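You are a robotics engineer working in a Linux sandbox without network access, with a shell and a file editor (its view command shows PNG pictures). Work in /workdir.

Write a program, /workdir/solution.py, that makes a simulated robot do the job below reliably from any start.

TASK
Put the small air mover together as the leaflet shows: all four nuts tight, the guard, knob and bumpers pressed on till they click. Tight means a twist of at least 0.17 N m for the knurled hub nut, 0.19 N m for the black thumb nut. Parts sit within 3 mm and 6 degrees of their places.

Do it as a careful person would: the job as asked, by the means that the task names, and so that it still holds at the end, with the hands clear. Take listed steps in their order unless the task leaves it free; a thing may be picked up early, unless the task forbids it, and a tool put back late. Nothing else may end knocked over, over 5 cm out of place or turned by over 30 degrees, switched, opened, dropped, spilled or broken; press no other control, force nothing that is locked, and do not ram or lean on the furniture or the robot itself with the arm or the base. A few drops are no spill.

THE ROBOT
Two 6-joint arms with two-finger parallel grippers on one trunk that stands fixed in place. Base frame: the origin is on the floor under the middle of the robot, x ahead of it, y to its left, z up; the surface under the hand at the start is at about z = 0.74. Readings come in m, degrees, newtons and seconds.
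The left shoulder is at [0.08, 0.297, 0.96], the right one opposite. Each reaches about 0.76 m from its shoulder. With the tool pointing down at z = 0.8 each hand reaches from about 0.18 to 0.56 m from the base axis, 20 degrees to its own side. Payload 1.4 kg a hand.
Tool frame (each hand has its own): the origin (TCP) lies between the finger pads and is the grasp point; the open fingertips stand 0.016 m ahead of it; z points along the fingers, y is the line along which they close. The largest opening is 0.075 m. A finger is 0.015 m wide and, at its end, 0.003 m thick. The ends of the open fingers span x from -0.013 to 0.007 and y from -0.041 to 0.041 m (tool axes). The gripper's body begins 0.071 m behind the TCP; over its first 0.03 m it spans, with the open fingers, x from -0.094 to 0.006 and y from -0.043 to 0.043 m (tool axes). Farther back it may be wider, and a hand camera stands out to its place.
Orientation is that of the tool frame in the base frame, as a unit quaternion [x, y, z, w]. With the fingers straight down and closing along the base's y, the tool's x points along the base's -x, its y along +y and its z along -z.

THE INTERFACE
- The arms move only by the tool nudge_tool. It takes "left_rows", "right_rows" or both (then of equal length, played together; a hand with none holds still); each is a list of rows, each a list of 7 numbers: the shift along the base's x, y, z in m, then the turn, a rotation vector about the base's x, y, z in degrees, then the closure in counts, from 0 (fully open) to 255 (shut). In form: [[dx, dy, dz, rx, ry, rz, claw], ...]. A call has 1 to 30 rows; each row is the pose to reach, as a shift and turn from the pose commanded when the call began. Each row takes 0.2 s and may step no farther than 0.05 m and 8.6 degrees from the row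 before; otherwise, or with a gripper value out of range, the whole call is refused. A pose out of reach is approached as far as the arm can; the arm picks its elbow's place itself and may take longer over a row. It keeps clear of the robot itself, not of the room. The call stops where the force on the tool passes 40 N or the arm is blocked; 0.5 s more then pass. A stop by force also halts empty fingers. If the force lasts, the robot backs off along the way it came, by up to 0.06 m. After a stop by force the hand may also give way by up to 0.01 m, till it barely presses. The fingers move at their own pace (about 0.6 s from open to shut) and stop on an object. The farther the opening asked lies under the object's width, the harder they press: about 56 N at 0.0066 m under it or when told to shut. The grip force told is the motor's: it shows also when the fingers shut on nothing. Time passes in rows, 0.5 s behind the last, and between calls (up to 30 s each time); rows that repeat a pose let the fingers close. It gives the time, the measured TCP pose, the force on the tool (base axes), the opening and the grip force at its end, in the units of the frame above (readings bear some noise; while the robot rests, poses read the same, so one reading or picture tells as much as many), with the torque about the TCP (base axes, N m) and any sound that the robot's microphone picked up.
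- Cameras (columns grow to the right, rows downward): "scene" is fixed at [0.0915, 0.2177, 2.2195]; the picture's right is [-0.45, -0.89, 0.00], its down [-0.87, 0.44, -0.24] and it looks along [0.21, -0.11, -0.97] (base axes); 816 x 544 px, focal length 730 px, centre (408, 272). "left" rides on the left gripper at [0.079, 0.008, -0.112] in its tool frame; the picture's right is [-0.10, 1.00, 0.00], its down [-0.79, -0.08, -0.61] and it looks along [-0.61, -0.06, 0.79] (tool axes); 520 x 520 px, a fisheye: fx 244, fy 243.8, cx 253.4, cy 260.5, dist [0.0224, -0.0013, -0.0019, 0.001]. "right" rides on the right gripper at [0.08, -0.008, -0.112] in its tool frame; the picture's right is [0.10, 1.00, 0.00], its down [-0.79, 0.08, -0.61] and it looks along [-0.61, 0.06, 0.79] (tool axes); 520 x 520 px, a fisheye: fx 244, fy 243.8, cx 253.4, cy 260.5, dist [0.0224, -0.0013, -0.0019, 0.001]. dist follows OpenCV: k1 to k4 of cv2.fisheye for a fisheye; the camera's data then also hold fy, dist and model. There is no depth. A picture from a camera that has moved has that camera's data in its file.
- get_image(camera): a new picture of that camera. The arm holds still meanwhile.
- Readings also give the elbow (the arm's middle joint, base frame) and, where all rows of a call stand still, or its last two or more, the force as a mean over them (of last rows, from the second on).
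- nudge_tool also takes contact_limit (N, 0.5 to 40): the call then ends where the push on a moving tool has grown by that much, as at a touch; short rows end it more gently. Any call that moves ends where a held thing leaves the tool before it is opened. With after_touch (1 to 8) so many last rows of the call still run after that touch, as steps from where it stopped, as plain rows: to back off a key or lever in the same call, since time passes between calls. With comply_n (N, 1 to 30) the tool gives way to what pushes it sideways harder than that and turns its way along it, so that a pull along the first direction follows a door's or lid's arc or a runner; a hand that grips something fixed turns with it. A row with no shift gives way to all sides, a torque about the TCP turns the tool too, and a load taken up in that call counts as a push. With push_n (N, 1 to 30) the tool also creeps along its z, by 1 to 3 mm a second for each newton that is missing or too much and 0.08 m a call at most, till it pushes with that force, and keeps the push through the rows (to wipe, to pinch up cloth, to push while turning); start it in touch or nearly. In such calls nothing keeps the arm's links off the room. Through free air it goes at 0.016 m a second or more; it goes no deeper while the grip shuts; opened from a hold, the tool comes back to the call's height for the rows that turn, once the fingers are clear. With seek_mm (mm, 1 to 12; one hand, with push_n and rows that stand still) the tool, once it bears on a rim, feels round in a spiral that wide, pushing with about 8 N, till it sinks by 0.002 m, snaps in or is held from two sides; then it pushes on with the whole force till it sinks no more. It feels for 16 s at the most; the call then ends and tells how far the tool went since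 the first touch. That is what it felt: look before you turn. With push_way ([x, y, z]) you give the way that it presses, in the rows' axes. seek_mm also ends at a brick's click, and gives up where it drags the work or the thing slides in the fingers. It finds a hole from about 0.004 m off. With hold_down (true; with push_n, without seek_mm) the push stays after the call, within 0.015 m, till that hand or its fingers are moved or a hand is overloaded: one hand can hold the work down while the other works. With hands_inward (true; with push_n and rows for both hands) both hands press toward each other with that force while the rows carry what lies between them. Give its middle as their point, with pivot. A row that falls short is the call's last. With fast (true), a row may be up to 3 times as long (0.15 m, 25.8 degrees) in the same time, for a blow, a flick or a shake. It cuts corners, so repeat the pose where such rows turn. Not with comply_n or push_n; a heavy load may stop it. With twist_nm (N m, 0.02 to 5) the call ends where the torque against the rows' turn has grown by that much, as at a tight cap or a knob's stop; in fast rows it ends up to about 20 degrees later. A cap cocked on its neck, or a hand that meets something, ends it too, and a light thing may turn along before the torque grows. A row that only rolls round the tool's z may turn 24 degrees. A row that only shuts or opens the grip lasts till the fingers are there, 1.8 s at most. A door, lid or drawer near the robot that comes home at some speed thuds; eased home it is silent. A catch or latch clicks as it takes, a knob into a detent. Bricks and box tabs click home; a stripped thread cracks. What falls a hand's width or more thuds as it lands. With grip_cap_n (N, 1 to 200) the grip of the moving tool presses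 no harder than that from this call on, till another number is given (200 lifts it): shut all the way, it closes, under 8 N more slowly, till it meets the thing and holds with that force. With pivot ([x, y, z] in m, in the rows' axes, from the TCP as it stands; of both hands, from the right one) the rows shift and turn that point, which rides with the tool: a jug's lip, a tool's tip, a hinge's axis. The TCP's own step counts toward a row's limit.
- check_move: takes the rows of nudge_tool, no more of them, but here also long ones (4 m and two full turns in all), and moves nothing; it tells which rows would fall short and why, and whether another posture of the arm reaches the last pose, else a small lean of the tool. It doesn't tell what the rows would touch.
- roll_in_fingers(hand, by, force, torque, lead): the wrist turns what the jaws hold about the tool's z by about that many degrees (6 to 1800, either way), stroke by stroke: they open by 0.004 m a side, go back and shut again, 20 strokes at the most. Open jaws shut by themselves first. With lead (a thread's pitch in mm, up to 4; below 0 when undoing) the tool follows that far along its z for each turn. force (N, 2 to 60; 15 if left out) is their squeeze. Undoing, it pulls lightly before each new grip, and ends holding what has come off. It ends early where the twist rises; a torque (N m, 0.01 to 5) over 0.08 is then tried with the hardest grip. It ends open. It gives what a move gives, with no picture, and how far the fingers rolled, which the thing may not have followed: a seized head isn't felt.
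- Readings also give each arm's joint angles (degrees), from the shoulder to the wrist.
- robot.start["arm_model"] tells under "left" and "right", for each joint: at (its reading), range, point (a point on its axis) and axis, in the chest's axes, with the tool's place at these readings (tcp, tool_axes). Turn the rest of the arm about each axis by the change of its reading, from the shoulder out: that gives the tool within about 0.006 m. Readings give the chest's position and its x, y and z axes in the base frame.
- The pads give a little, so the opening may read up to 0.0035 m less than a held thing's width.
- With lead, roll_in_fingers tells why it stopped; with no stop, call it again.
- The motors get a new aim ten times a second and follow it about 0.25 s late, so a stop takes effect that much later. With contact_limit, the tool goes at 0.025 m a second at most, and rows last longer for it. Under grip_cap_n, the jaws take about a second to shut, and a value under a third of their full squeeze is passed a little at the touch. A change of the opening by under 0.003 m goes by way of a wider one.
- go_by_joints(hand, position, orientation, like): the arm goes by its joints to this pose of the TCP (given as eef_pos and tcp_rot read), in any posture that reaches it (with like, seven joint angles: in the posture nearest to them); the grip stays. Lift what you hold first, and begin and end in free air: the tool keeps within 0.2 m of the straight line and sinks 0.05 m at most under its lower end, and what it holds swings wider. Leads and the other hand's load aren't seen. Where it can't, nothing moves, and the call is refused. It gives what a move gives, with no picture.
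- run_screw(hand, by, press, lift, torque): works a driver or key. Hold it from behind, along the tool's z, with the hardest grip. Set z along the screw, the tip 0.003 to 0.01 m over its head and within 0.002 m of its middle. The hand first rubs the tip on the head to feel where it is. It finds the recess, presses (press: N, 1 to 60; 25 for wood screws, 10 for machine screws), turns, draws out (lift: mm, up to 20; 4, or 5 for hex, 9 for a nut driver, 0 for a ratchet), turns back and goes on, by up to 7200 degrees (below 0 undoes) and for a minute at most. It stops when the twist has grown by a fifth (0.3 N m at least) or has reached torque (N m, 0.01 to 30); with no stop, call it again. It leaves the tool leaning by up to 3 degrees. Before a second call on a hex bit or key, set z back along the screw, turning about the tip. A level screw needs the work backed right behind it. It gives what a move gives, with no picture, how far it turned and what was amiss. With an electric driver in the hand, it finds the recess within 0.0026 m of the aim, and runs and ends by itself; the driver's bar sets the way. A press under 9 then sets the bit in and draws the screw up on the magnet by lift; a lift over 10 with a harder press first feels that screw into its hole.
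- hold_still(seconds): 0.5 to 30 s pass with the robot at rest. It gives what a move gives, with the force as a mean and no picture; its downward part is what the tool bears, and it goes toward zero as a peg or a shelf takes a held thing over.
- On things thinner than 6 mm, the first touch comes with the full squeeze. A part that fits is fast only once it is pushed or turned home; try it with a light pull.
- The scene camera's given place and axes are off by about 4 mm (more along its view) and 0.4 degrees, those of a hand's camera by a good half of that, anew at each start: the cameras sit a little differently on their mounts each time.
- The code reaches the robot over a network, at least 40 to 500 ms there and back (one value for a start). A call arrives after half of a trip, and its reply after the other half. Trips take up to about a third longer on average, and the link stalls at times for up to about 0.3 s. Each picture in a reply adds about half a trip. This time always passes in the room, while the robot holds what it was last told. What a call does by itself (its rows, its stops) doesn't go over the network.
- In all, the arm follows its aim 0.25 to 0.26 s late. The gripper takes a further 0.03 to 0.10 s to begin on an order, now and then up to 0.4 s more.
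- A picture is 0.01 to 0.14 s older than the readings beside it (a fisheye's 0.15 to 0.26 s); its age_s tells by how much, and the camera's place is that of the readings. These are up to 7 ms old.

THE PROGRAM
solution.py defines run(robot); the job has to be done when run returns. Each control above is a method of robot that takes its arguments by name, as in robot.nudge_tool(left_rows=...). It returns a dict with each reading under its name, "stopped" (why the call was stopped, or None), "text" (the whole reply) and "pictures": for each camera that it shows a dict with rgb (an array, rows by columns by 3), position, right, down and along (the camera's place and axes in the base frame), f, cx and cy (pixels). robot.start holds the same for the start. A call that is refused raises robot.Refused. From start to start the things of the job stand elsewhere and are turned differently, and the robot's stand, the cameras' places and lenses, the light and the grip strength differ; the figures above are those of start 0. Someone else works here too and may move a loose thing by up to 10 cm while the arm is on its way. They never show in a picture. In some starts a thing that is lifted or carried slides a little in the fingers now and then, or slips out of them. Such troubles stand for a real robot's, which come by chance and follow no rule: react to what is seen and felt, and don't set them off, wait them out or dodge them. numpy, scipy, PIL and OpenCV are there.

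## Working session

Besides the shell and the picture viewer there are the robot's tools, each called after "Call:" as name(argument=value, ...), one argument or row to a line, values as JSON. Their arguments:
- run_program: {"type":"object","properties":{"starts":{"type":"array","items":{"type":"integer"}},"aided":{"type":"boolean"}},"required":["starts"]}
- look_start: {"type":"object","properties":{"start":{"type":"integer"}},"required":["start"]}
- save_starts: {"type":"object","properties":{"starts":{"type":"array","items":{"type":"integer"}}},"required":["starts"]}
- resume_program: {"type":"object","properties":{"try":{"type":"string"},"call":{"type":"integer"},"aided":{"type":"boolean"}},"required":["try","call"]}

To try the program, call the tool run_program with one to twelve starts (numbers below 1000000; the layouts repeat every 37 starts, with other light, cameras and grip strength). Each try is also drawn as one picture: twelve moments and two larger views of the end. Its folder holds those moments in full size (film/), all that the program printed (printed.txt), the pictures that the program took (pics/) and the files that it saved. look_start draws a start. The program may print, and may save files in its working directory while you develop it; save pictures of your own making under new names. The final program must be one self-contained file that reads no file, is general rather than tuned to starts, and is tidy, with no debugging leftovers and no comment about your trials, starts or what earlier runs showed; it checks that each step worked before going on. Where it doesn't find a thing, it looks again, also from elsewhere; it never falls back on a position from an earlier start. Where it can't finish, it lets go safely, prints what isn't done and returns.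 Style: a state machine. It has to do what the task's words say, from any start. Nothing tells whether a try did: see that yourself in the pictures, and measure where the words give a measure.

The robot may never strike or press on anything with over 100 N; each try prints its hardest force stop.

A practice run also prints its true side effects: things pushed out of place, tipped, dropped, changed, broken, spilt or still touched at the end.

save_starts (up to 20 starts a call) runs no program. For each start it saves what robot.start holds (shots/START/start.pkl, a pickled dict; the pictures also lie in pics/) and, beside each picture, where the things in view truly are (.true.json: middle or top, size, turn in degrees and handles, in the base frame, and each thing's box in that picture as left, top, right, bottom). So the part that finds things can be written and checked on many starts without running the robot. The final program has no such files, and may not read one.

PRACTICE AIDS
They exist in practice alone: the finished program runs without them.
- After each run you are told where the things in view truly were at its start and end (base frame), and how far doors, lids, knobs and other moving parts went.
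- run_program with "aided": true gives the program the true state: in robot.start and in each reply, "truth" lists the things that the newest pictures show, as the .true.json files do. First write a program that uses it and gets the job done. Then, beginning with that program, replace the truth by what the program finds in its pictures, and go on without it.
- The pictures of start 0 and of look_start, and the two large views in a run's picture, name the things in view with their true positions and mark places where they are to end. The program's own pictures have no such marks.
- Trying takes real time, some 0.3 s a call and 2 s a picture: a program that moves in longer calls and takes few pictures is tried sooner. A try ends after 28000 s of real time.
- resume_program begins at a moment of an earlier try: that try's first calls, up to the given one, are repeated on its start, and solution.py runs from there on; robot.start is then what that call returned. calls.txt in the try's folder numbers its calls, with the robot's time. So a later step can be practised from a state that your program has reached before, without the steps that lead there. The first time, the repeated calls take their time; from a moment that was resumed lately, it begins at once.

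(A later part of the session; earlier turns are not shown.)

View /workdir/v/a.png

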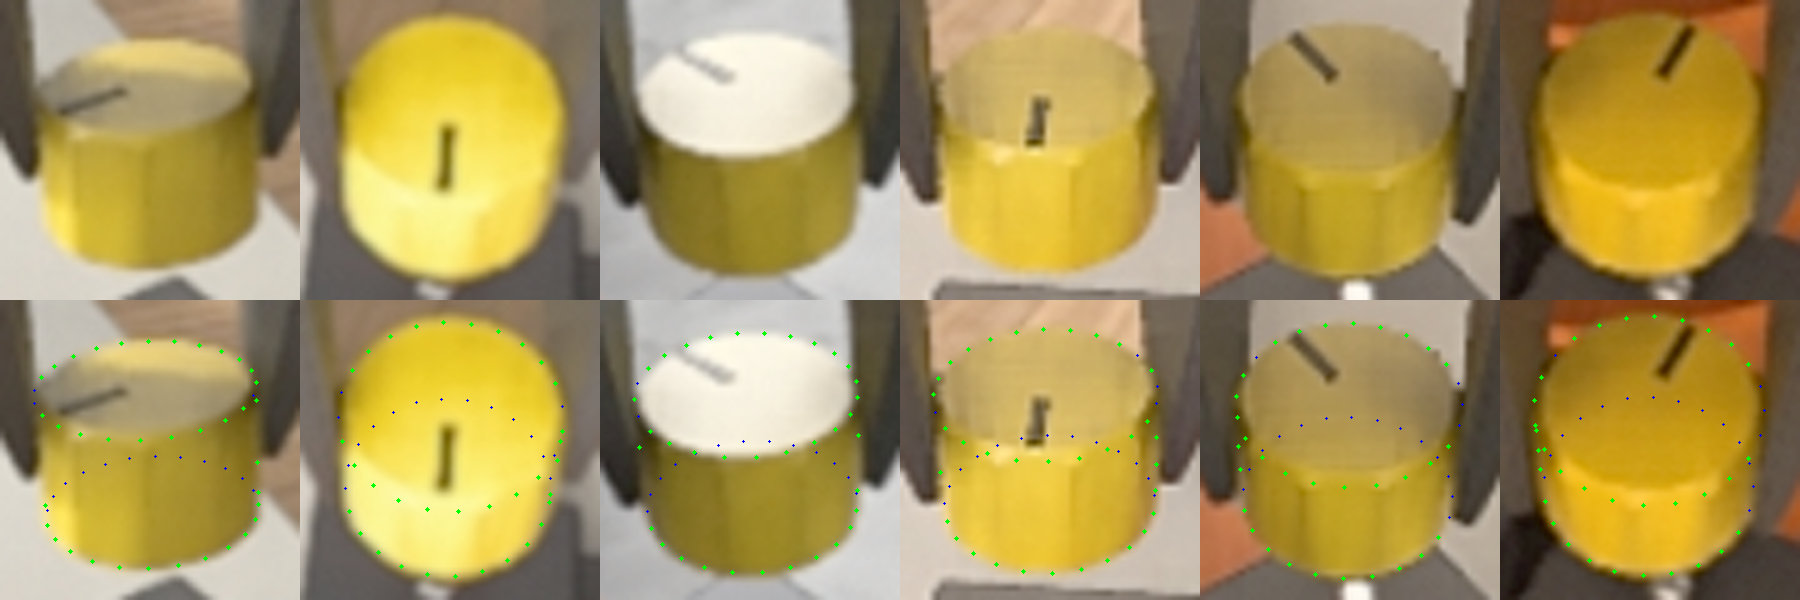

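```bash
cd /workdir; ls; wc -l src/*.py; cp -r src src_v6; cat src/a_base.py src/b_shapes.py
```

```text
dev
pics
runs
shots
solution.py
src
src_v1
src_v2
src_v3
src_v4
src_v5
start0
tmp
v
  145 src/a_base.py
  250 src/b_shapes.py
  262 src/c_vision.py
  187 src/d_arm.py
  152 src/e_find.py
  219 src/f_world.py
  306 src/g_plan.py
  456 src/h_states.py
 1977 total
"""Assembles the small air mover with two arms and their hand cameras.

Every part has a simple solid model. The models' edges are fitted to the hand cameras' pictures, and one
Kalman filter keeps the poses of the parts together with the errors of the arms and the camera mounts.
A state machine works through the leaflet: find a part, pick it, line it up, set it in, fasten and check it.
Lengths are in metres and angles in radians, except in the part models (mm) and where degrees are named.
"""
import collections
import contextlib
import enum
import functools
import itertools
from dataclasses import dataclass

import cv2
import numpy as np
from scipy import linalg, ndimage, signal
from scipy.spatial.transform import Rotation

MM = 1e-3
DEG = np.pi / 180
TABLE = 0.74
UP = np.array([0.0, 0.0, 1.0])


# ---------------------------------------------------------------- poses

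def turn(vector):
    return cv2.Rodrigues(np.asarray(vector, float))[0]


def turn_of(matrix):
    return Rotation.from_matrix(matrix).as_rotvec()


def about(axis, angle):
    """Rotation matrices about the x, y or z axis (0, 1, 2)."""
    c, s = np.cos(angle), np.sin(angle)
    i, j = (axis + 1) % 3, (axis + 2) % 3
    R = np.zeros(np.shape(angle) + (3, 3))
    R[..., axis, axis] = 1
    R[..., i, i], R[..., i, j], R[..., j, i], R[..., j, j] = c, -s, s, c
    return R


def frame(R, p):
    T = np.zeros(np.broadcast_shapes(np.shape(R)[:-2], np.shape(p)[:-1]) + (4, 4))
    T[..., :3, :3], T[..., :3, 3], T[..., 3, 3] = R, p, 1
    return T


def upright(x, y, z, yaw=0.0):
    return frame(about(2, yaw), [x, y, z])


def inverse(T):
    return np.linalg.inv(T)


def shifted(T, offset):
    return frame(T[..., :3, :3], T[..., :3, 3] + offset)


def carried(T, points):
    """Points given in the frame (or frames) T, in the outer frame."""
    return points @ np.swapaxes(T[..., :3, :3], -1, -2) + T[..., None, :3, 3]


def yaw_of(T):
    return np.arctan2(T[1, 0], T[0, 0])


def wrapped(angle, period=2 * np.pi):
    return (angle + period / 2) % period - period / 2


def norm(v):
    return np.linalg.norm(v, axis=-1)


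def difference(A, B):
    """The shift and turn that take pose B to pose A."""
    return np.concatenate([A[..., :3, 3] - B[..., :3, 3], turn_of(A[..., :3, :3] @ B[:3, :3].T)], -1)


def nudged(T, step):
    return frame(turn(step[..., 3:]) @ T[:3, :3], T[:3, 3] + step[..., :3])


def lever(arm):
    """Takes a small shift and turn at one point to those at a point this far from it."""
    M = np.eye(6)
    M[:3, 3:] = np.cross(arm, np.eye(3))
    return M


def both(R):
    return np.kron(np.eye(2), R)


# ---------------------------------------------------------------- the arm's joints

DOWN = np.diag([-1.0, 1.0, -1.0])
WRIST = np.array([-0.044, 0.0, -0.1663])
UPPER_ARM, FOREARM, FOREARM_RISE, WRIST_LINK = 0.264, 0.245, 0.06, 0.074
JOINT_LOW = np.array([-140, -80, 34, -84, -80, -114]) * DEG
JOINT_HIGH = np.array([140, 112, 165, 85, 80, 114]) * DEG


def pointing(heading, tilt):
    """The tool's orientation: jaws level, fingers leaning from straight down toward the heading."""
    return about(2, heading) @ about(1, -np.asarray(tilt)) @ DOWN


def tool_at(root, q):
    """The tool's pose for the joints: swing, shoulder, elbow, wrist pitch, wrist lean and roll."""
    swing, a, elbow, wrist, lean, roll = np.moveaxis(q, -1, 0)
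    b = a + elbow - np.pi / 2
    c = b + wrist - np.pi / 2
    out = 0.02 + UPPER_ARM * np.sin(a) + FOREARM * np.cos(b) + FOREARM_RISE * np.sin(b) - WRIST_LINK * np.sin(c)
    high = UPPER_ARM * np.cos(a) - FOREARM * np.sin(b) + FOREARM_RISE * np.cos(b) - WRIST_LINK * np.cos(c)
    R = about(2, swing) @ about(1, c) @ about(0, lean) @ about(2, roll) @ DOWN
    return frame(R, root + np.stack([out * np.cos(swing), out * np.sin(swing), high], -1) - R @ WRIST)


def joints_for(root, T):
    """The joints for a tool pose; out of reach, the elbow comes out straight."""
    x, y, z = np.moveaxis(T[..., :3, 3] + T[..., :3, :3] @ WRIST - root, -1, 0)
    swing = np.arctan2(y, x)
    M = about(2, -swing) @ T[..., :3, :3] @ DOWN
    pitch = np.arctan2(M[..., 0, 2], M[..., 2, 2])
    out = np.hypot(x, y) - 0.02 + WRIST_LINK * np.sin(pitch)
    high = z + WRIST_LINK * np.cos(pitch)
    fore = np.hypot(FOREARM, FOREARM_RISE)
    bend = np.arccos(np.clip((out ** 2 + high ** 2 - UPPER_ARM ** 2 - fore ** 2) / (2 * UPPER_ARM * fore), -1, 1))
    shoulder = np.arctan2(out, high) - np.arctan2(fore * np.sin(bend), UPPER_ARM + fore * np.cos(bend))
    elbow = bend + np.arctan2(FOREARM_RISE, FOREARM)
    return np.stack([swing, shoulder, elbow, pitch + np.pi - shoulder - elbow,
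                     -np.arcsin(np.clip(M[..., 1, 2], -1, 1)), np.arctan2(M[..., 1, 0], M[..., 1, 1])], -1)


def joint_room(q):
    return np.minimum(q - JOINT_LOW, JOINT_HIGH - q).min(-1)


# ---------------------------------------------------------------- solid models

# Colours relative to the table top: the top face and the side face.
PAINT = {
    'orange': ((1.5, 0.8, 0.4), (1.0, 0.45, 0.16)),
    'black': ((0.45, 0.45, 0.47), (0.22, 0.22, 0.23)),
    'finger': ((0.3, 0.3, 0.3), (0.3, 0.3, 0.3)),
    'steel': ((1.25, 1.25, 1.25), (0.75, 0.75, 0.75)),
    'copper': ((1.3, 0.85, 0.55), (1.3, 0.85, 0.55)),
    'white': ((1.5, 1.48, 1.38), (0.95, 0.92, 0.85)),
    'blue': ((0.35, 0.55, 1.1), (0.12, 0.25, 0.6)),
    'grey': ((0.86, 0.88, 0.94), (0.5, 0.51, 0.55)),
    'yellow': ((1.5, 1.3, 0.45), (1.0, 0.8, 0.15)),
    'brass': ((0.8, 0.6, 0.2), (0.7, 0.5, 0.15)),
    'green': ((0.4, 0.85, 0.6), (0.25, 0.58, 0.38)),
    'wood': ((1.15, 0.85, 0.52), (0.85, 0.58, 0.32)),
    'label': ((1.6, 1.6, 1.45), (1.6, 1.6, 1.45)),
}
FAR = 9.0


@dataclass
class Tube:
    """An upright cylinder, with or without a bore, or an arc of one (mm, degrees)."""
    paint: str
    centre: tuple
    radius: float
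    z: tuple
    bore: float = 0.0
    arc: tuple = (0, 360)


@dataclass
class Block:
    """A box, turned about the z axis; with other spans at its top, a wedge (mm, degrees)."""
    paint: str
    x: tuple
    y: tuple
    z: tuple
    yaw: float = 0.0
    top: tuple = None

    def corners(self):
        spans = [(self.x, self.y), self.top or (self.x, self.y)]
        points = [[(x[i], y[j], z) for i, j in ((0, 0), (1, 0), (1, 1), (0, 1))] for (x, y), z in zip(spans, self.z)]
        return np.array(points) * MM @ about(2, self.yaw * DEG).T


class Shape:
    """Tubes and blocks that rays can be cast at, with points along their edges.

    A shiny shape may look lighter or darker than what is behind it.
    """

    def __init__(self, pieces, shiny=False):
        self.shiny = shiny
        tubes = [p for p in pieces if isinstance(p, Tube)]
        blocks = [p for p in pieces if isinstance(p, Block)]
        self.tubes = np.array([[*t.centre, t.radius, *t.z, t.bore] for t in tubes]).reshape(-1, 6) * MM
        self.arcs = np.array([t.arc for t in tubes]).reshape(-1, 2) * DEG
        self.colours = np.array([[*PAINT[p.paint], PAINT[p.paint][1]] for p in tubes + blocks])
        self.colours[:len(tubes), 2][self.tubes[:, 5] < 20 * MM] *= 0.4
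        points, tangents, flanks, planes = [], [], [], []

        def spread(length, least):
            n = max(least, int(length / (4 * MM)))
            return (np.arange(n) + 0.5) / max(n, 1)

        for k, ((x, y, radius, z0, z1, bore), (a0, a1)) in enumerate(zip(self.tubes, self.arcs)):
            for r, z in itertools.product([radius, bore] if bore else [radius], (z0, z1)):
                a = a0 + (a1 - a0) * spread(r * (a1 - a0), 24 if r > 8 * MM else 12)
                points.append(np.c_[x + r * np.cos(a), y + r * np.sin(a), z + 0 * a])
                tangents.append(np.c_[-np.sin(a), np.cos(a), 0 * a])
            flanks += [(k, z0 + f * (z1 - z0), side) for f in spread(z1 - z0, 0) for side in (1, -1)]
        for block in blocks:
            low, high = block.corners()
            low_next, high_next = np.roll(low, -1, 0), np.roll(high, -1, 0)
            for p, q in zip(np.r_[low, high, low], np.r_[low_next, high_next, high]):
                f = spread(norm(q - p), 4 * int(norm(q - p) > 3.5 * MM))[:, None]
                points.append(p + f * (q - p))
                tangents.append(np.tile((q - p) / norm(q - p), (len(f), 1)))
            normals = np.r_[[UP, -UP], np.cross(low_next - low, high - low)]
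            planes.append(np.c_[normals, (normals * np.r_[high[:1], low[:1], low]).sum(1)])
        self.points, self.tangents = np.vstack(points), np.vstack(tangents)
        self.flanks = np.array(flanks).reshape(-1, 3)
        self.planes = np.array(planes).reshape(-1, 6, 4)
        self.low, self.high = self.points.min(0), self.points.max(0)
        self.middle = (self.low + self.high) / 2
        self.radius = norm(self.points - self.middle).max() + 2 * MM
        self.field = None

    def edges(self, eye):
        """Edge points and their tangents, with the outlines of the tubes as seen from the eye."""
        tubes = self.tubes[self.flanks[:, 0].astype(int)]
        d = eye[:2] - tubes[:, :2]
        a = np.arctan2(d[:, 1], d[:, 0]) + self.flanks[:, 2] * np.arccos(np.minimum(tubes[:, 2] / norm(d), 1))
        outline = np.c_[tubes[:, :2] + tubes[:, 2:3] * np.c_[np.cos(a), np.sin(a)], self.flanks[:, 1]]
        return np.r_[self.points, outline], np.r_[self.tangents, np.tile(UP, (len(a), 1))]

    def cast(self, origins, rays):
        """The depth at which each ray meets the shape, and the colour there."""
        rays = np.where(np.abs(rays) < 1e-9, 1e-9, rays)
        dx, dy, dz = rays.T[..., None]
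        x, y, radius, z0, z1, bore = self.tubes.T
        ox, oy, oz = origins[:, :1] - x, origins[:, 1:2] - y, origins[:, 2:]
        partial = self.arcs[:, 1] - self.arcs[:, 0] < 6.28
        a0, a1 = self.arcs[partial].T

        def hits(t, inside):
            if partial.any():
                a = np.arctan2((oy + t * dy)[:, partial], (ox + t * dx)[:, partial])
                inside[:, partial] &= (a - a0) % (2 * np.pi) < a1 - a0
            return np.where(inside & (t > 0), t, FAR)

        t = (np.where(dz < 0, z1, z0) - oz) / dz
        r2 = (ox + t * dx) ** 2 + (oy + t * dy) ** 2
        ends = hits(t, (r2 < radius ** 2) & (r2 >= bore ** 2))
        A, B, walls = dx * dx + dy * dy, ox * dx + oy * dy, []
        for r, sign in ((radius, -1), (bore, 1)):
            square = B * B - A * (ox * ox + oy * oy - r * r)
            t = (sign * np.sqrt(np.maximum(square, 0)) - B) / A
            walls.append(hits(t, (square > 0) & (oz + t * dz > z0) & (oz + t * dz < z1)))
        normals = self.planes[..., :3].transpose(1, 2, 0)
        rate = rays @ normals + 1e-30
        t = (self.planes[..., 3].T[:, None] - origins @ normals) / rate
        entry = np.where(rate < 0, t, -FAR)
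        first = entry.max(0)
        first = np.where((first > 0) & (first < np.where(rate > 0, t, FAR).min(0)), first, FAR)
        depths = np.hstack([ends, np.where(entry[0] == first, first, FAR), walls[0], first, walls[1]])
        best = depths.argmin(1)
        return depths[np.arange(len(rays)), best], self.colours[best % len(self.colours), best // len(self.colours)]

    def distance(self, points):
        """How far the points lie from the shape and from the space under it, up to 0.03 m."""
        cell, margin = 1.5 * MM, 30 * MM
        corner = self.low - [margin, margin, 0]
        if self.field is None:
            x, y, z = (np.arange(a, b + margin, cell) for a, b in zip(corner, self.high))
            origins = np.stack(np.meshgrid(x, y, [1.0], indexing='ij'), -1).reshape(-1, 3)
            heights = 1 - self.cast(origins, np.tile(-UP, (len(origins), 1)))[0].reshape(len(x), len(y))
            self.field = (ndimage.distance_transform_edt(heights[..., None] < z) * cell - cell / 2).astype(np.float32)
        index = (points - corner) / cell
        index[:, 2] = np.maximum(index[:, 2], 0)
        near = ((index >= 0) & (index <= np.array(self.field.shape) - 1)).all(1)
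        result = np.full(len(points), margin)
        result[near] = np.minimum(ndimage.map_coordinates(self.field, index[near].T, order=1), margin)
        return result

    @functools.lru_cache(None)
    def footprint(self):
        """Points on the table that cover the ground under the shape."""
        cell = np.clip(self.radius / 9, 6 * MM, 12 * MM)
        x, y = (np.linspace(a, b, 2 + int((b - a) / cell)) for a, b in zip(self.low[:2], self.high[:2]))
        points = np.stack(np.meshgrid(x, y, [0.0], indexing='ij'), -1).reshape(-1, 3)
        under = (self.distance(points) < cell / 3).reshape(len(x), len(y))
        return points[ndimage.binary_fill_holes(under).ravel()]


def polar(radius, degrees):
    return radius * np.cos(degrees * DEG), radius * np.sin(degrees * DEG)


# The shells' frames: the origin under the middle of the round wall, x toward the snout.
O = (0, 0)
PINS = [polar(42, a) for a in (90, 210, 330)]
POSTS = [polar(102, a) for a in (-5, 130, 250)]
PEGS = [polar(73, a) for a in (70, 190, 310)]
KNOB_SHAFT, SOCKET, SLOT = (70, -116), (22, -116), (126.1, 54)


def shell_walls(height):
    return [Tube('orange', O, 90, (0, height), 86, (90, 374)),
            Block('orange', (0, 134.8), (86, 90), (0, height)),
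            Block('orange', (83.2, 134.8), (18, 22), (0, height))]


SHAPES = {
    'lower': Shape(
        shell_walls(42.2)
        + [Tube('orange', O, 89, (0, 5)), Block('orange', (0, 134.8), (19, 89), (0, 5)),
           Block('orange', (9.5, 79.7), (-95.7, -40), (0, 5))]
        + [Block('orange', x, y, (0, 42.2)) for x in ((119, 123.2), (129, 133)) for y in ((21, 27.7), (80.3, 87))]
        + [Tube('orange', c, 3, (5, 29)) for c in PINS] + [Tube('steel', c, 3, (29, 31.2)) for c in PINS]
        + [Tube('orange', c, 7.7, (0, 86.2)) for c in POSTS] + [Tube('steel', c, 2.5, (86.2, 103.6)) for c in POSTS]
        + [Block('black', (2.7, 89.5), (-137.2, -94.7), (0, 14.2)),
           Block('black', (48.5, 91.6), (-137.4, -94.6), (14.2, 32)),
           Tube('black', KNOB_SHAFT, 2.5, (32, 43)), Tube('steel', KNOB_SHAFT, 2.5, (43, 44)),
           Tube('black', SOCKET, 17.8, (14.2, 32), 13.3)]),
    'upper': Shape(
        shell_walls(46.8)
        + [Tube('orange', O, 89, (43.8, 46.8), 50.7), Tube('orange', O, 55, (43.8, 60.7), 49.7),
           Block('orange', (55, 134.8), (19, 89), (43.8, 46.8)), Block('orange', (0, 56), (60, 89), (43.8, 46.8)),
           Block('label', (66.6, 129), (43.2, 69.8), (46.8, 47))]
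        + [Tube('orange', c, 12.8, (43.7, 46.8), 3.5) for c in POSTS]
        + [Tube('orange', c, 3.7, (46.8, 55.3)) for c in PEGS]),
    'motor': Shape(
        [Tube('steel', O, 24.6, (0, 22.3)), Tube('steel', O, 7.6, (22.3, 27)), Tube('steel', O, 3.7, (27, 62.7))]
        + [Tube('steel', c, 9.3, (0, 2), 4) for c in PINS]
        + [Block('steel', (20, 37), (-6.9, 6.9), (0, 2), a) for a in (90, 210, 330)]
        + [Block('copper', (12.4, 20.5), (-1.7, 1.7), (22.3, 22.4), a) for a in range(0, 360, 30)], shiny=True),
    'impeller': Shape([Tube('white', O, 66.4, (0, 27.8), 55.3), Tube('white', O, 65.4, (0, 3.2), 3.8),
                       Tube('white', O, 12.9, (3.2, 22.7), 3.8)]),
    'guard': Shape([Tube('black', O, 54.7, (0, 9.7)), Tube('black', O, 12.2, (9.7, 27))]),
    'mount': Shape([Tube('blue', O, 9.95, (0.2, 13.2), 4.2)]),
    'nut': Shape([Tube('black', O, 12.55, (4, 14.6), 3.1), Tube('black', O, 7.5, (0, 4), 3.1)]),
    'hub nut': Shape([Tube('brass', O, 11.75, (4.6, 13.5), 4.1), Tube('brass', O, 7, (0, 4.6), 4.1)]),
    'bumper': Shape([Tube('grey', O, 9.95, (0.2, 17))]),
    'knob': Shape([Tube('yellow', O, 13.4, (0.2, 17.4))]),
    'capacitor': Shape([Tube('green', O, 12.8, (0, 45.7)), Tube('steel', O, 10.2, (45.7, 45.8))]),
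    'grille': Shape([Block('black', (-2.2, 2.2), (-28.8, 28.8), (0, 78)),
                     Block('black', (-2.2, 2.2), (-31.2, 31.2), (0, 36.2))]),
    'stand': Shape([Block('wood', (-17.8, 17.8), (-21.9, 21.9), (0, 5)),
                    Block('wood', (-11.5, -3), (-21.9, 21.9), (5, 21)),
                    Block('wood', (3, 11.5), (-21.9, 21.9), (5, 21))]),
}
CASING = Shape([Tube('orange', O, 91, (0, 91)), Tube('orange', O, 55, (91, 105)), Block('orange', (0, 135), (18, 90), (0, 91)),
                Block('black', (2, 92), (-138, -60), (0, 62))] + [Tube('orange', c, 13, (0, 106)) for c in POSTS])

# A finger's sections in the tool's frame: z, the x of its back edge, its thickness.
FINGER = [(-68, -95, 24.4), (-53, -90, 24.2), (-11.5, -29, 7.0), (16, -7, 2.9)]


def gripper_shape(gap):
    """The fingers at this opening and the body behind them."""
    pieces = [Block('finger', (-94, 9), (-60, 60), (-100, -68))]
    for side, ((z0, x0, t0), (z1, x1, t1)) in itertools.product((1, -1), zip(FINGER, FINGER[1:])):
        y0, y1 = (sorted([side * gap / MM / 2, side * (gap / MM / 2 + t)]) for t in (t0, t1))
        pieces.append(Block('finger', (x0, 7), y0, (z0, z1), top=((x1, 7), y1)))
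    shape = Shape(pieces)
    x, y, z = shape.points.T
    slanted = (x > 6.9 * MM) & (np.abs(y) > gap / 2 + 2 * MM) & (z > -62 * MM) & (np.abs(shape.tangents[:, 2]) > 0.5)
    shape.points, shape.tangents = shape.points[slanted], shape.tangents[slanted]
    return shape


def gripper_points(gap):
    """Points on the outside of the hand, in the tool's frame."""
    z, back, thickness = np.array(FINGER).T
    points = []
    for level in (16, 12, 8, 3, -3, -10, -17, -25, -34, -43, -53, -66):
        x0, t = np.interp(level, z, back), np.interp(level, z, thickness)
        for x in np.linspace(7, x0, 3 + int((7 - x0) / 15)):
            points += [(x, side * (gap / MM / 2 + y), level) for side in (1, -1) for y in (0, t)]
    points += itertools.product(np.linspace(-94, 9, 6), np.linspace(-60, 60, 7), [-70])
    points += itertools.product((74, 96), (-19, 0, 19), (-108, -130))
    points += itertools.product((20, 40, 58), [0], [-114])
    points += itertools.product((-80, -110, -140), (-32, 0, 32), (-130, -190))
    return np.array(points) * MM
```

```bash
cd /workdir; cat src/c_vision.py
```

```text
# ---------------------------------------------------------------- pictures

class Picture:
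    """A fisheye picture, with its colours taken relative to the table top."""

    def __init__(self, data):
        self.focal = np.array([data['f'], data['fy']])
        self.centre = np.array([data['cx'], data['cy']])
        self.bend = np.r_[np.array(data['dist'])[::-1], 1]
        u, _, v = np.linalg.svd(np.array([data['right'], data['down'], data['along']]).T)
        self.told = frame(u @ v, data['position'])
        self.rgb = data['rgb'].astype(np.float32)
        height, width = self.rgb.shape[:2]
        self.valid = cv2.circle(np.zeros((height, width), np.uint8), (width // 2, height // 2), 275, 1, -1)
        self.valid[:3] = self.valid[-3:] = self.valid[:, :3] = self.valid[:, -3:] = 0
        self.pose, self.colour, self.mask = None, None, None

    def project(self, points):
        local = (points - self.pose[:3, 3]) @ self.pose[:3, :3]
        r = norm(local[..., :2]) + 1e-12
        angle = np.arctan2(r, local[..., 2])
        return self.centre + self.focal * local[..., :2] * (angle * np.polyval(self.bend, angle ** 2) / r)[..., None]

    def rays(self, pixels):
        flat = (pixels - self.centre) / self.focal
        angle = r = norm(flat) + 1e-12
        for _ in range(4):
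            angle = r / np.polyval(self.bend, angle ** 2)
        return np.c_[flat * (np.sin(angle) / r)[:, None], np.cos(angle)] @ self.pose[:3, :3].T

    def sample(self, image, pixels):
        grid = pixels.astype(np.float32).reshape(len(pixels), -1, 2)
        values = cv2.remap(image, grid, None, cv2.INTER_LINEAR)
        return values.reshape(pixels.shape[:-1] + image.shape[2:])

    def cast(self, bodies, rays):
        """For each ray the depth, the index of the body met (-1: the table) and its colour."""
        eye = self.pose[:3, 3]
        depth = np.minimum((TABLE - eye[2]) / np.minimum(rays[:, 2], -1e-3), FAR - 1)
        who, colour = np.full(len(rays), -1), np.ones((len(rays), 3))
        for k, body in enumerate(bodies):
            T = body.pose
            origin, local = (eye - T[:3, 3]) @ T[:3, :3], rays @ T[:3, :3]
            to_middle = body.shape.middle - origin
            near = np.flatnonzero(to_middle @ to_middle - np.maximum(local @ to_middle, 0) ** 2 < body.shape.radius ** 2)
            if len(near):
                t, paint = body.shape.cast(origin[None], local[near])
                first = t < depth[near]
                depth[near[first]], who[near[first]], colour[near[first]] = t[first], k, paint[first]
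        return depth, who, colour

    def uncovered(self, bodies):
        """A quarter-size mask of the pixels that none of these bodies covers."""
        key = [id(b) for b in bodies]
        if self.mask is None or self.mask[0] != key:
            mask = self.valid[::4, ::4].copy()
            mask[rows, columns] = self.cast(bodies, self.rays(np.c_[columns, rows] * 4))[1] < 0
            self.mask = key, cv2.erode(mask, np.ones((3, 3)))
        return self.mask[1]

    def balance(self, bodies, fallback):
        """Finds the table's colour among the pixels that should show bare table, and returns it."""
        pixels = np.argwhere(self.valid[::8, ::8])[:, ::-1] * 8
        rays = self.rays(pixels)
        depth, who, _ = self.cast(bodies, rays)
        x, y, _ = (self.pose[:3, 3] + rays * depth[:, None]).T
        seen = self.rgb[pixels[:, 1], pixels[:, 0]][(who < 0) & (x > 0.36) & (x < 0.68) & (np.abs(y) < 0.55)]
        grey = fallback
        if len(seen) > 60:
            logs = np.log(seen + 4)
            marks = np.c_[(logs - logs.mean(1, keepdims=True)) / 0.03, logs.mean(1) / 0.25]
            alike = norm(marks[::4, None] - marks) < 1
            grey = np.median(seen[alike[alike.sum(1).argmax()]], 0)
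        self.colour = (self.rgb / grey).astype(np.float32)
        return grey

    def edges(self, body, bodies):
        """The body's edge points that should show, their pixels and normals, and the colour step across them."""
        T, eye = body.pose, self.pose[:3, 3]
        points, tangents = body.shape.edges((eye - T[:3, 3]) @ T[:3, :3])
        points, tangents = carried(T, points), tangents @ T[:3, :3].T
        pixels = self.project(points)
        keep = self.sample(self.valid, pixels) > 0
        points, tangents, pixels = points[keep], tangents[keep], pixels[keep]
        along = (self.project(points + 1e-4 * tangents) - pixels) / 1e-4
        normals = along[:, ::-1] * [-1, 1] / (norm(along)[:, None] + 1e-12)
        probes = np.vstack([pixels + k * normals for k in (0.15, -0.15, 1, -1)])
        depth, _, colour = self.cast(bodies, self.rays(probes))
        depth, colour, distance = depth.reshape(4, -1), colour.reshape(4, -1, 3), norm(points - eye)
        step = colour[2] - colour[3]
        keep = ((depth[:2].min(0) > distance - 4 * MM) & (depth[:2].max(0) > distance - 0.8 * MM)
                & (np.abs(step).max(1) > 0.15) & (np.abs(step - colour[0] + colour[1]).max(1) < 0.05)
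                & (norm(along) * distance / self.focal[0] > 0.25))
        return points[keep], pixels[keep], normals[keep], step[keep]

    def peaks(self, pixels, normals, step, reach, shiny=False):
        """Where along each normal the picture has a colour step like the expected one, and how clearly."""
        offsets = np.arange(-reach - 1, reach + 1.01, 0.5)
        wanted = step - 0.8 * step.mean(1, keepdims=True)
        line = pixels[:, None] + offsets[:, None] * normals[:, None]
        beside = normals[:, None, ::-1] * [0.8, -0.8]
        colours = sum(self.sample(self.colour, line + k * beside) for k in (-1, 0, 1)) / 3
        slope = np.einsum('nsc,nc->ns', colours[:, 2:] - colours[:, :-2], wanted) / (step * wanted).sum(1)[:, None]
        either_way = shiny & (np.ptp(step, axis=1) < 0.2)
        slope = np.where(either_way[:, None], np.abs(slope), slope) * self.sample(self.valid, line[:, 1:-1])
        left, middle, right = slope[:, :-2], slope[:, 1:-1], slope[:, 2:]
        top = (middle >= left) & (middle > right) & (middle > 0.05)
        where = offsets[2:-2] + top * 0.25 * (left - right) / np.where(top, left - 2 * middle + right, -1)
        return where, top * np.minimum(middle / 0.2, 1)

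    def slopes(self, points, pixels, normals, origin):
        """How far the pixels move along their normals for a shift and a turn (about the origin) of the points."""
        g = np.stack([((self.project(points + 1e-5 * e) - pixels) * normals).sum(1) / 1e-5 for e in np.eye(3)], 1)
        return np.c_[g, np.cross(points - origin, g)]


def matched(where, strength, expected, blur):
    """The peak that each edge point most likely belongs to, and the trust in that."""
    weight = strength * np.exp(-0.5 * ((where - expected[:, None]) / blur) ** 2)
    total = weight.sum(1)
    return (weight * where).sum(1) / (total + 1e-9), total / (total + 0.15)


# ---------------------------------------------------------------- what is believed about the world

def spread(shift, turns):
    """A covariance from the deviations of a shift (mm) and a turn (degrees)."""
    return np.diag(np.r_[np.broadcast_to(shift, 3) * MM, np.broadcast_to(turns, 3) * DEG] ** 2)


class Body:
    """A part, a camera or the fingers: placed relative to a parent (or the room), with six error states."""

    def __init__(self, kind, shape, parent, local):
        self.kind, self.shape, self.parent, self.local = kind, shape, parent, local
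        self.slot, self.seen = None, False
        self.match, self.shown = 0.0, 0

    @property
    def pose(self):
        return self.local if self.parent is None else self.parent.pose @ self.local

    @property
    def place(self):
        return self.pose[:3, 3]

    @property
    def root(self):
        """The thing on the table, or in a hand, that this one sits on."""
        return self.parent.root if isinstance(self.parent, Body) else self

    def distance(self, points):
        """How far these points of the room lie from the body, up to 0.03 m."""
        T, room = self.pose, np.full(points.shape[:-1], 0.03)
        near = (np.abs(points - carried(T, self.shape.middle[None])[0]) < self.shape.radius + 0.03).all(-1)
        if near.any():
            room[near] = self.shape.distance((points[near] - T[:3, 3]) @ T[:3, :3])
        return room

    def model_error(self, eye):
        """What a fit cannot tell, as the model is not exact: above all, how far away a small thing is."""
        depth = np.r_[self.place - eye, 0, 0, 0] * 0.25 * MM / self.shape.radius
        return spread(0.25, 0.2) + np.outer(depth, depth)

    def sensitivity(self):
        return np.eye(6) if self.parent is None else both(self.parent.pose[:3, :3])

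    def correct(self, step):
        self.local = nudged(self.local, step)


class Belief:
    """A Kalman filter over the error states of the arms and all bodies, updated by fitting edges."""

    WIDE = ((16, (8, 6, 4, 3)), (8, (3, 2, 1.5)), (4, (1.5, 1, 0.8)), (3, (0.8, 0.8)))
    NARROW = ((7, (3, 2, 1.5)), (3, (1.2, 0.8, 0.8)))

    def __init__(self):
        self.nodes, self.P = [], np.zeros((0, 0))

    def add(self, node, covariance):
        n, k = len(self.P), len(covariance)
        node.slot = slice(n, n + k)
        self.P = np.pad(self.P, (0, k))
        self.P[node.slot, node.slot] = covariance
        self.nodes.append(node)
        return node

    def reset(self, body, parent, pose, covariance):
        body.parent, body.local = parent, pose if parent is None else inverse(parent.pose) @ pose
        self.P[body.slot] = self.P[:, body.slot] = 0
        self.P[body.slot, body.slot] = covariance

    def saved(self):
        return self.P.copy(), [dict(vars(node)) for node in self.nodes]

    def restore(self, saved):
        self.P = saved[0].copy()
        for node, values in zip(self.nodes, saved[1]):
            vars(node).update(values)

    def loosen(self, body, covariance):
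        self.P[body.slot, body.slot] += covariance

    def motion(self, node, point):
        """How the node shifts at that point, and turns, with each error state."""
        H = np.zeros((6, len(self.P)))
        while node is not None:
            H[:, node.slot] += lever(point - node.pose[:3, 3]) @ node.sensitivity()
            node = node.parent
        return H

    def correct(self, step):
        for node in self.nodes:
            if step[node.slot].any():
                node.correct(step[node.slot])

    def fit(self, picture, camera, subjects, bodies, schedule, hopeless=0.0, start=None):
        """Moves all estimates so that the subjects' edges meet the picture's; all bodies may hide them."""
        done, P = np.zeros(len(self.P)) if start is None else start, self.P
        self.correct(done)
        for reach, blurs in schedule:
            picture.pose = camera.pose
            terms = []
            for body in subjects:
                points, pixels, normals, step = picture.edges(body, bodies)
                body.shown = len(points) if len(points) >= 6 else 0
                if body.shown:
                    terms.append((body, picture.slopes(points, pixels, normals, body.place),
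                                  *picture.peaks(pixels, normals, step, reach, body.shape.shiny)))
            if not terms:
                break
            eye = self.motion(camera, camera.place)
            H = np.vstack([self.motion(b, b.place) - lever(b.place - camera.place) @ eye for b, *_ in terms])
            S = H @ self.P @ H.T + linalg.block_diag(*[b.model_error(camera.place) for b, *_ in terms])
            here = H @ done
            move, information, pull = np.zeros(len(H)), np.zeros_like(S), np.zeros(len(H))
            for blur in np.repeat(blurs, 3):
                for k, (body, J, where, strength) in enumerate(terms):
                    own = slice(6 * k, 6 * k + 6)
                    found, trust = matched(where, strength, J @ move[own], blur)
                    weighted = J.T * trust / (2 * blur * blur)
                    information[own, own], pull[own], body.match = weighted @ J, weighted @ found, trust.mean()
                gain = inverse(np.eye(len(S)) + information @ S)
                force = gain @ (pull + information @ here)
                move = S @ force - here
            total = self.P @ H.T @ force
            self.correct(total - done)
            done, P = total, self.P - self.P @ H.T @ gain @ information @ H @ self.P
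            if joint_match(subjects)[0] < hopeless:
                break
        picture.pose = camera.pose
        self.P = (P + P.T) / 2


def joint_match(bodies):
    """The share of these bodies' edge points that the last fit found, and their number."""
    shown = sum(b.shown for b in bodies)
    return sum(b.match * b.shown for b in bodies) / max(shown, 1), shown
```

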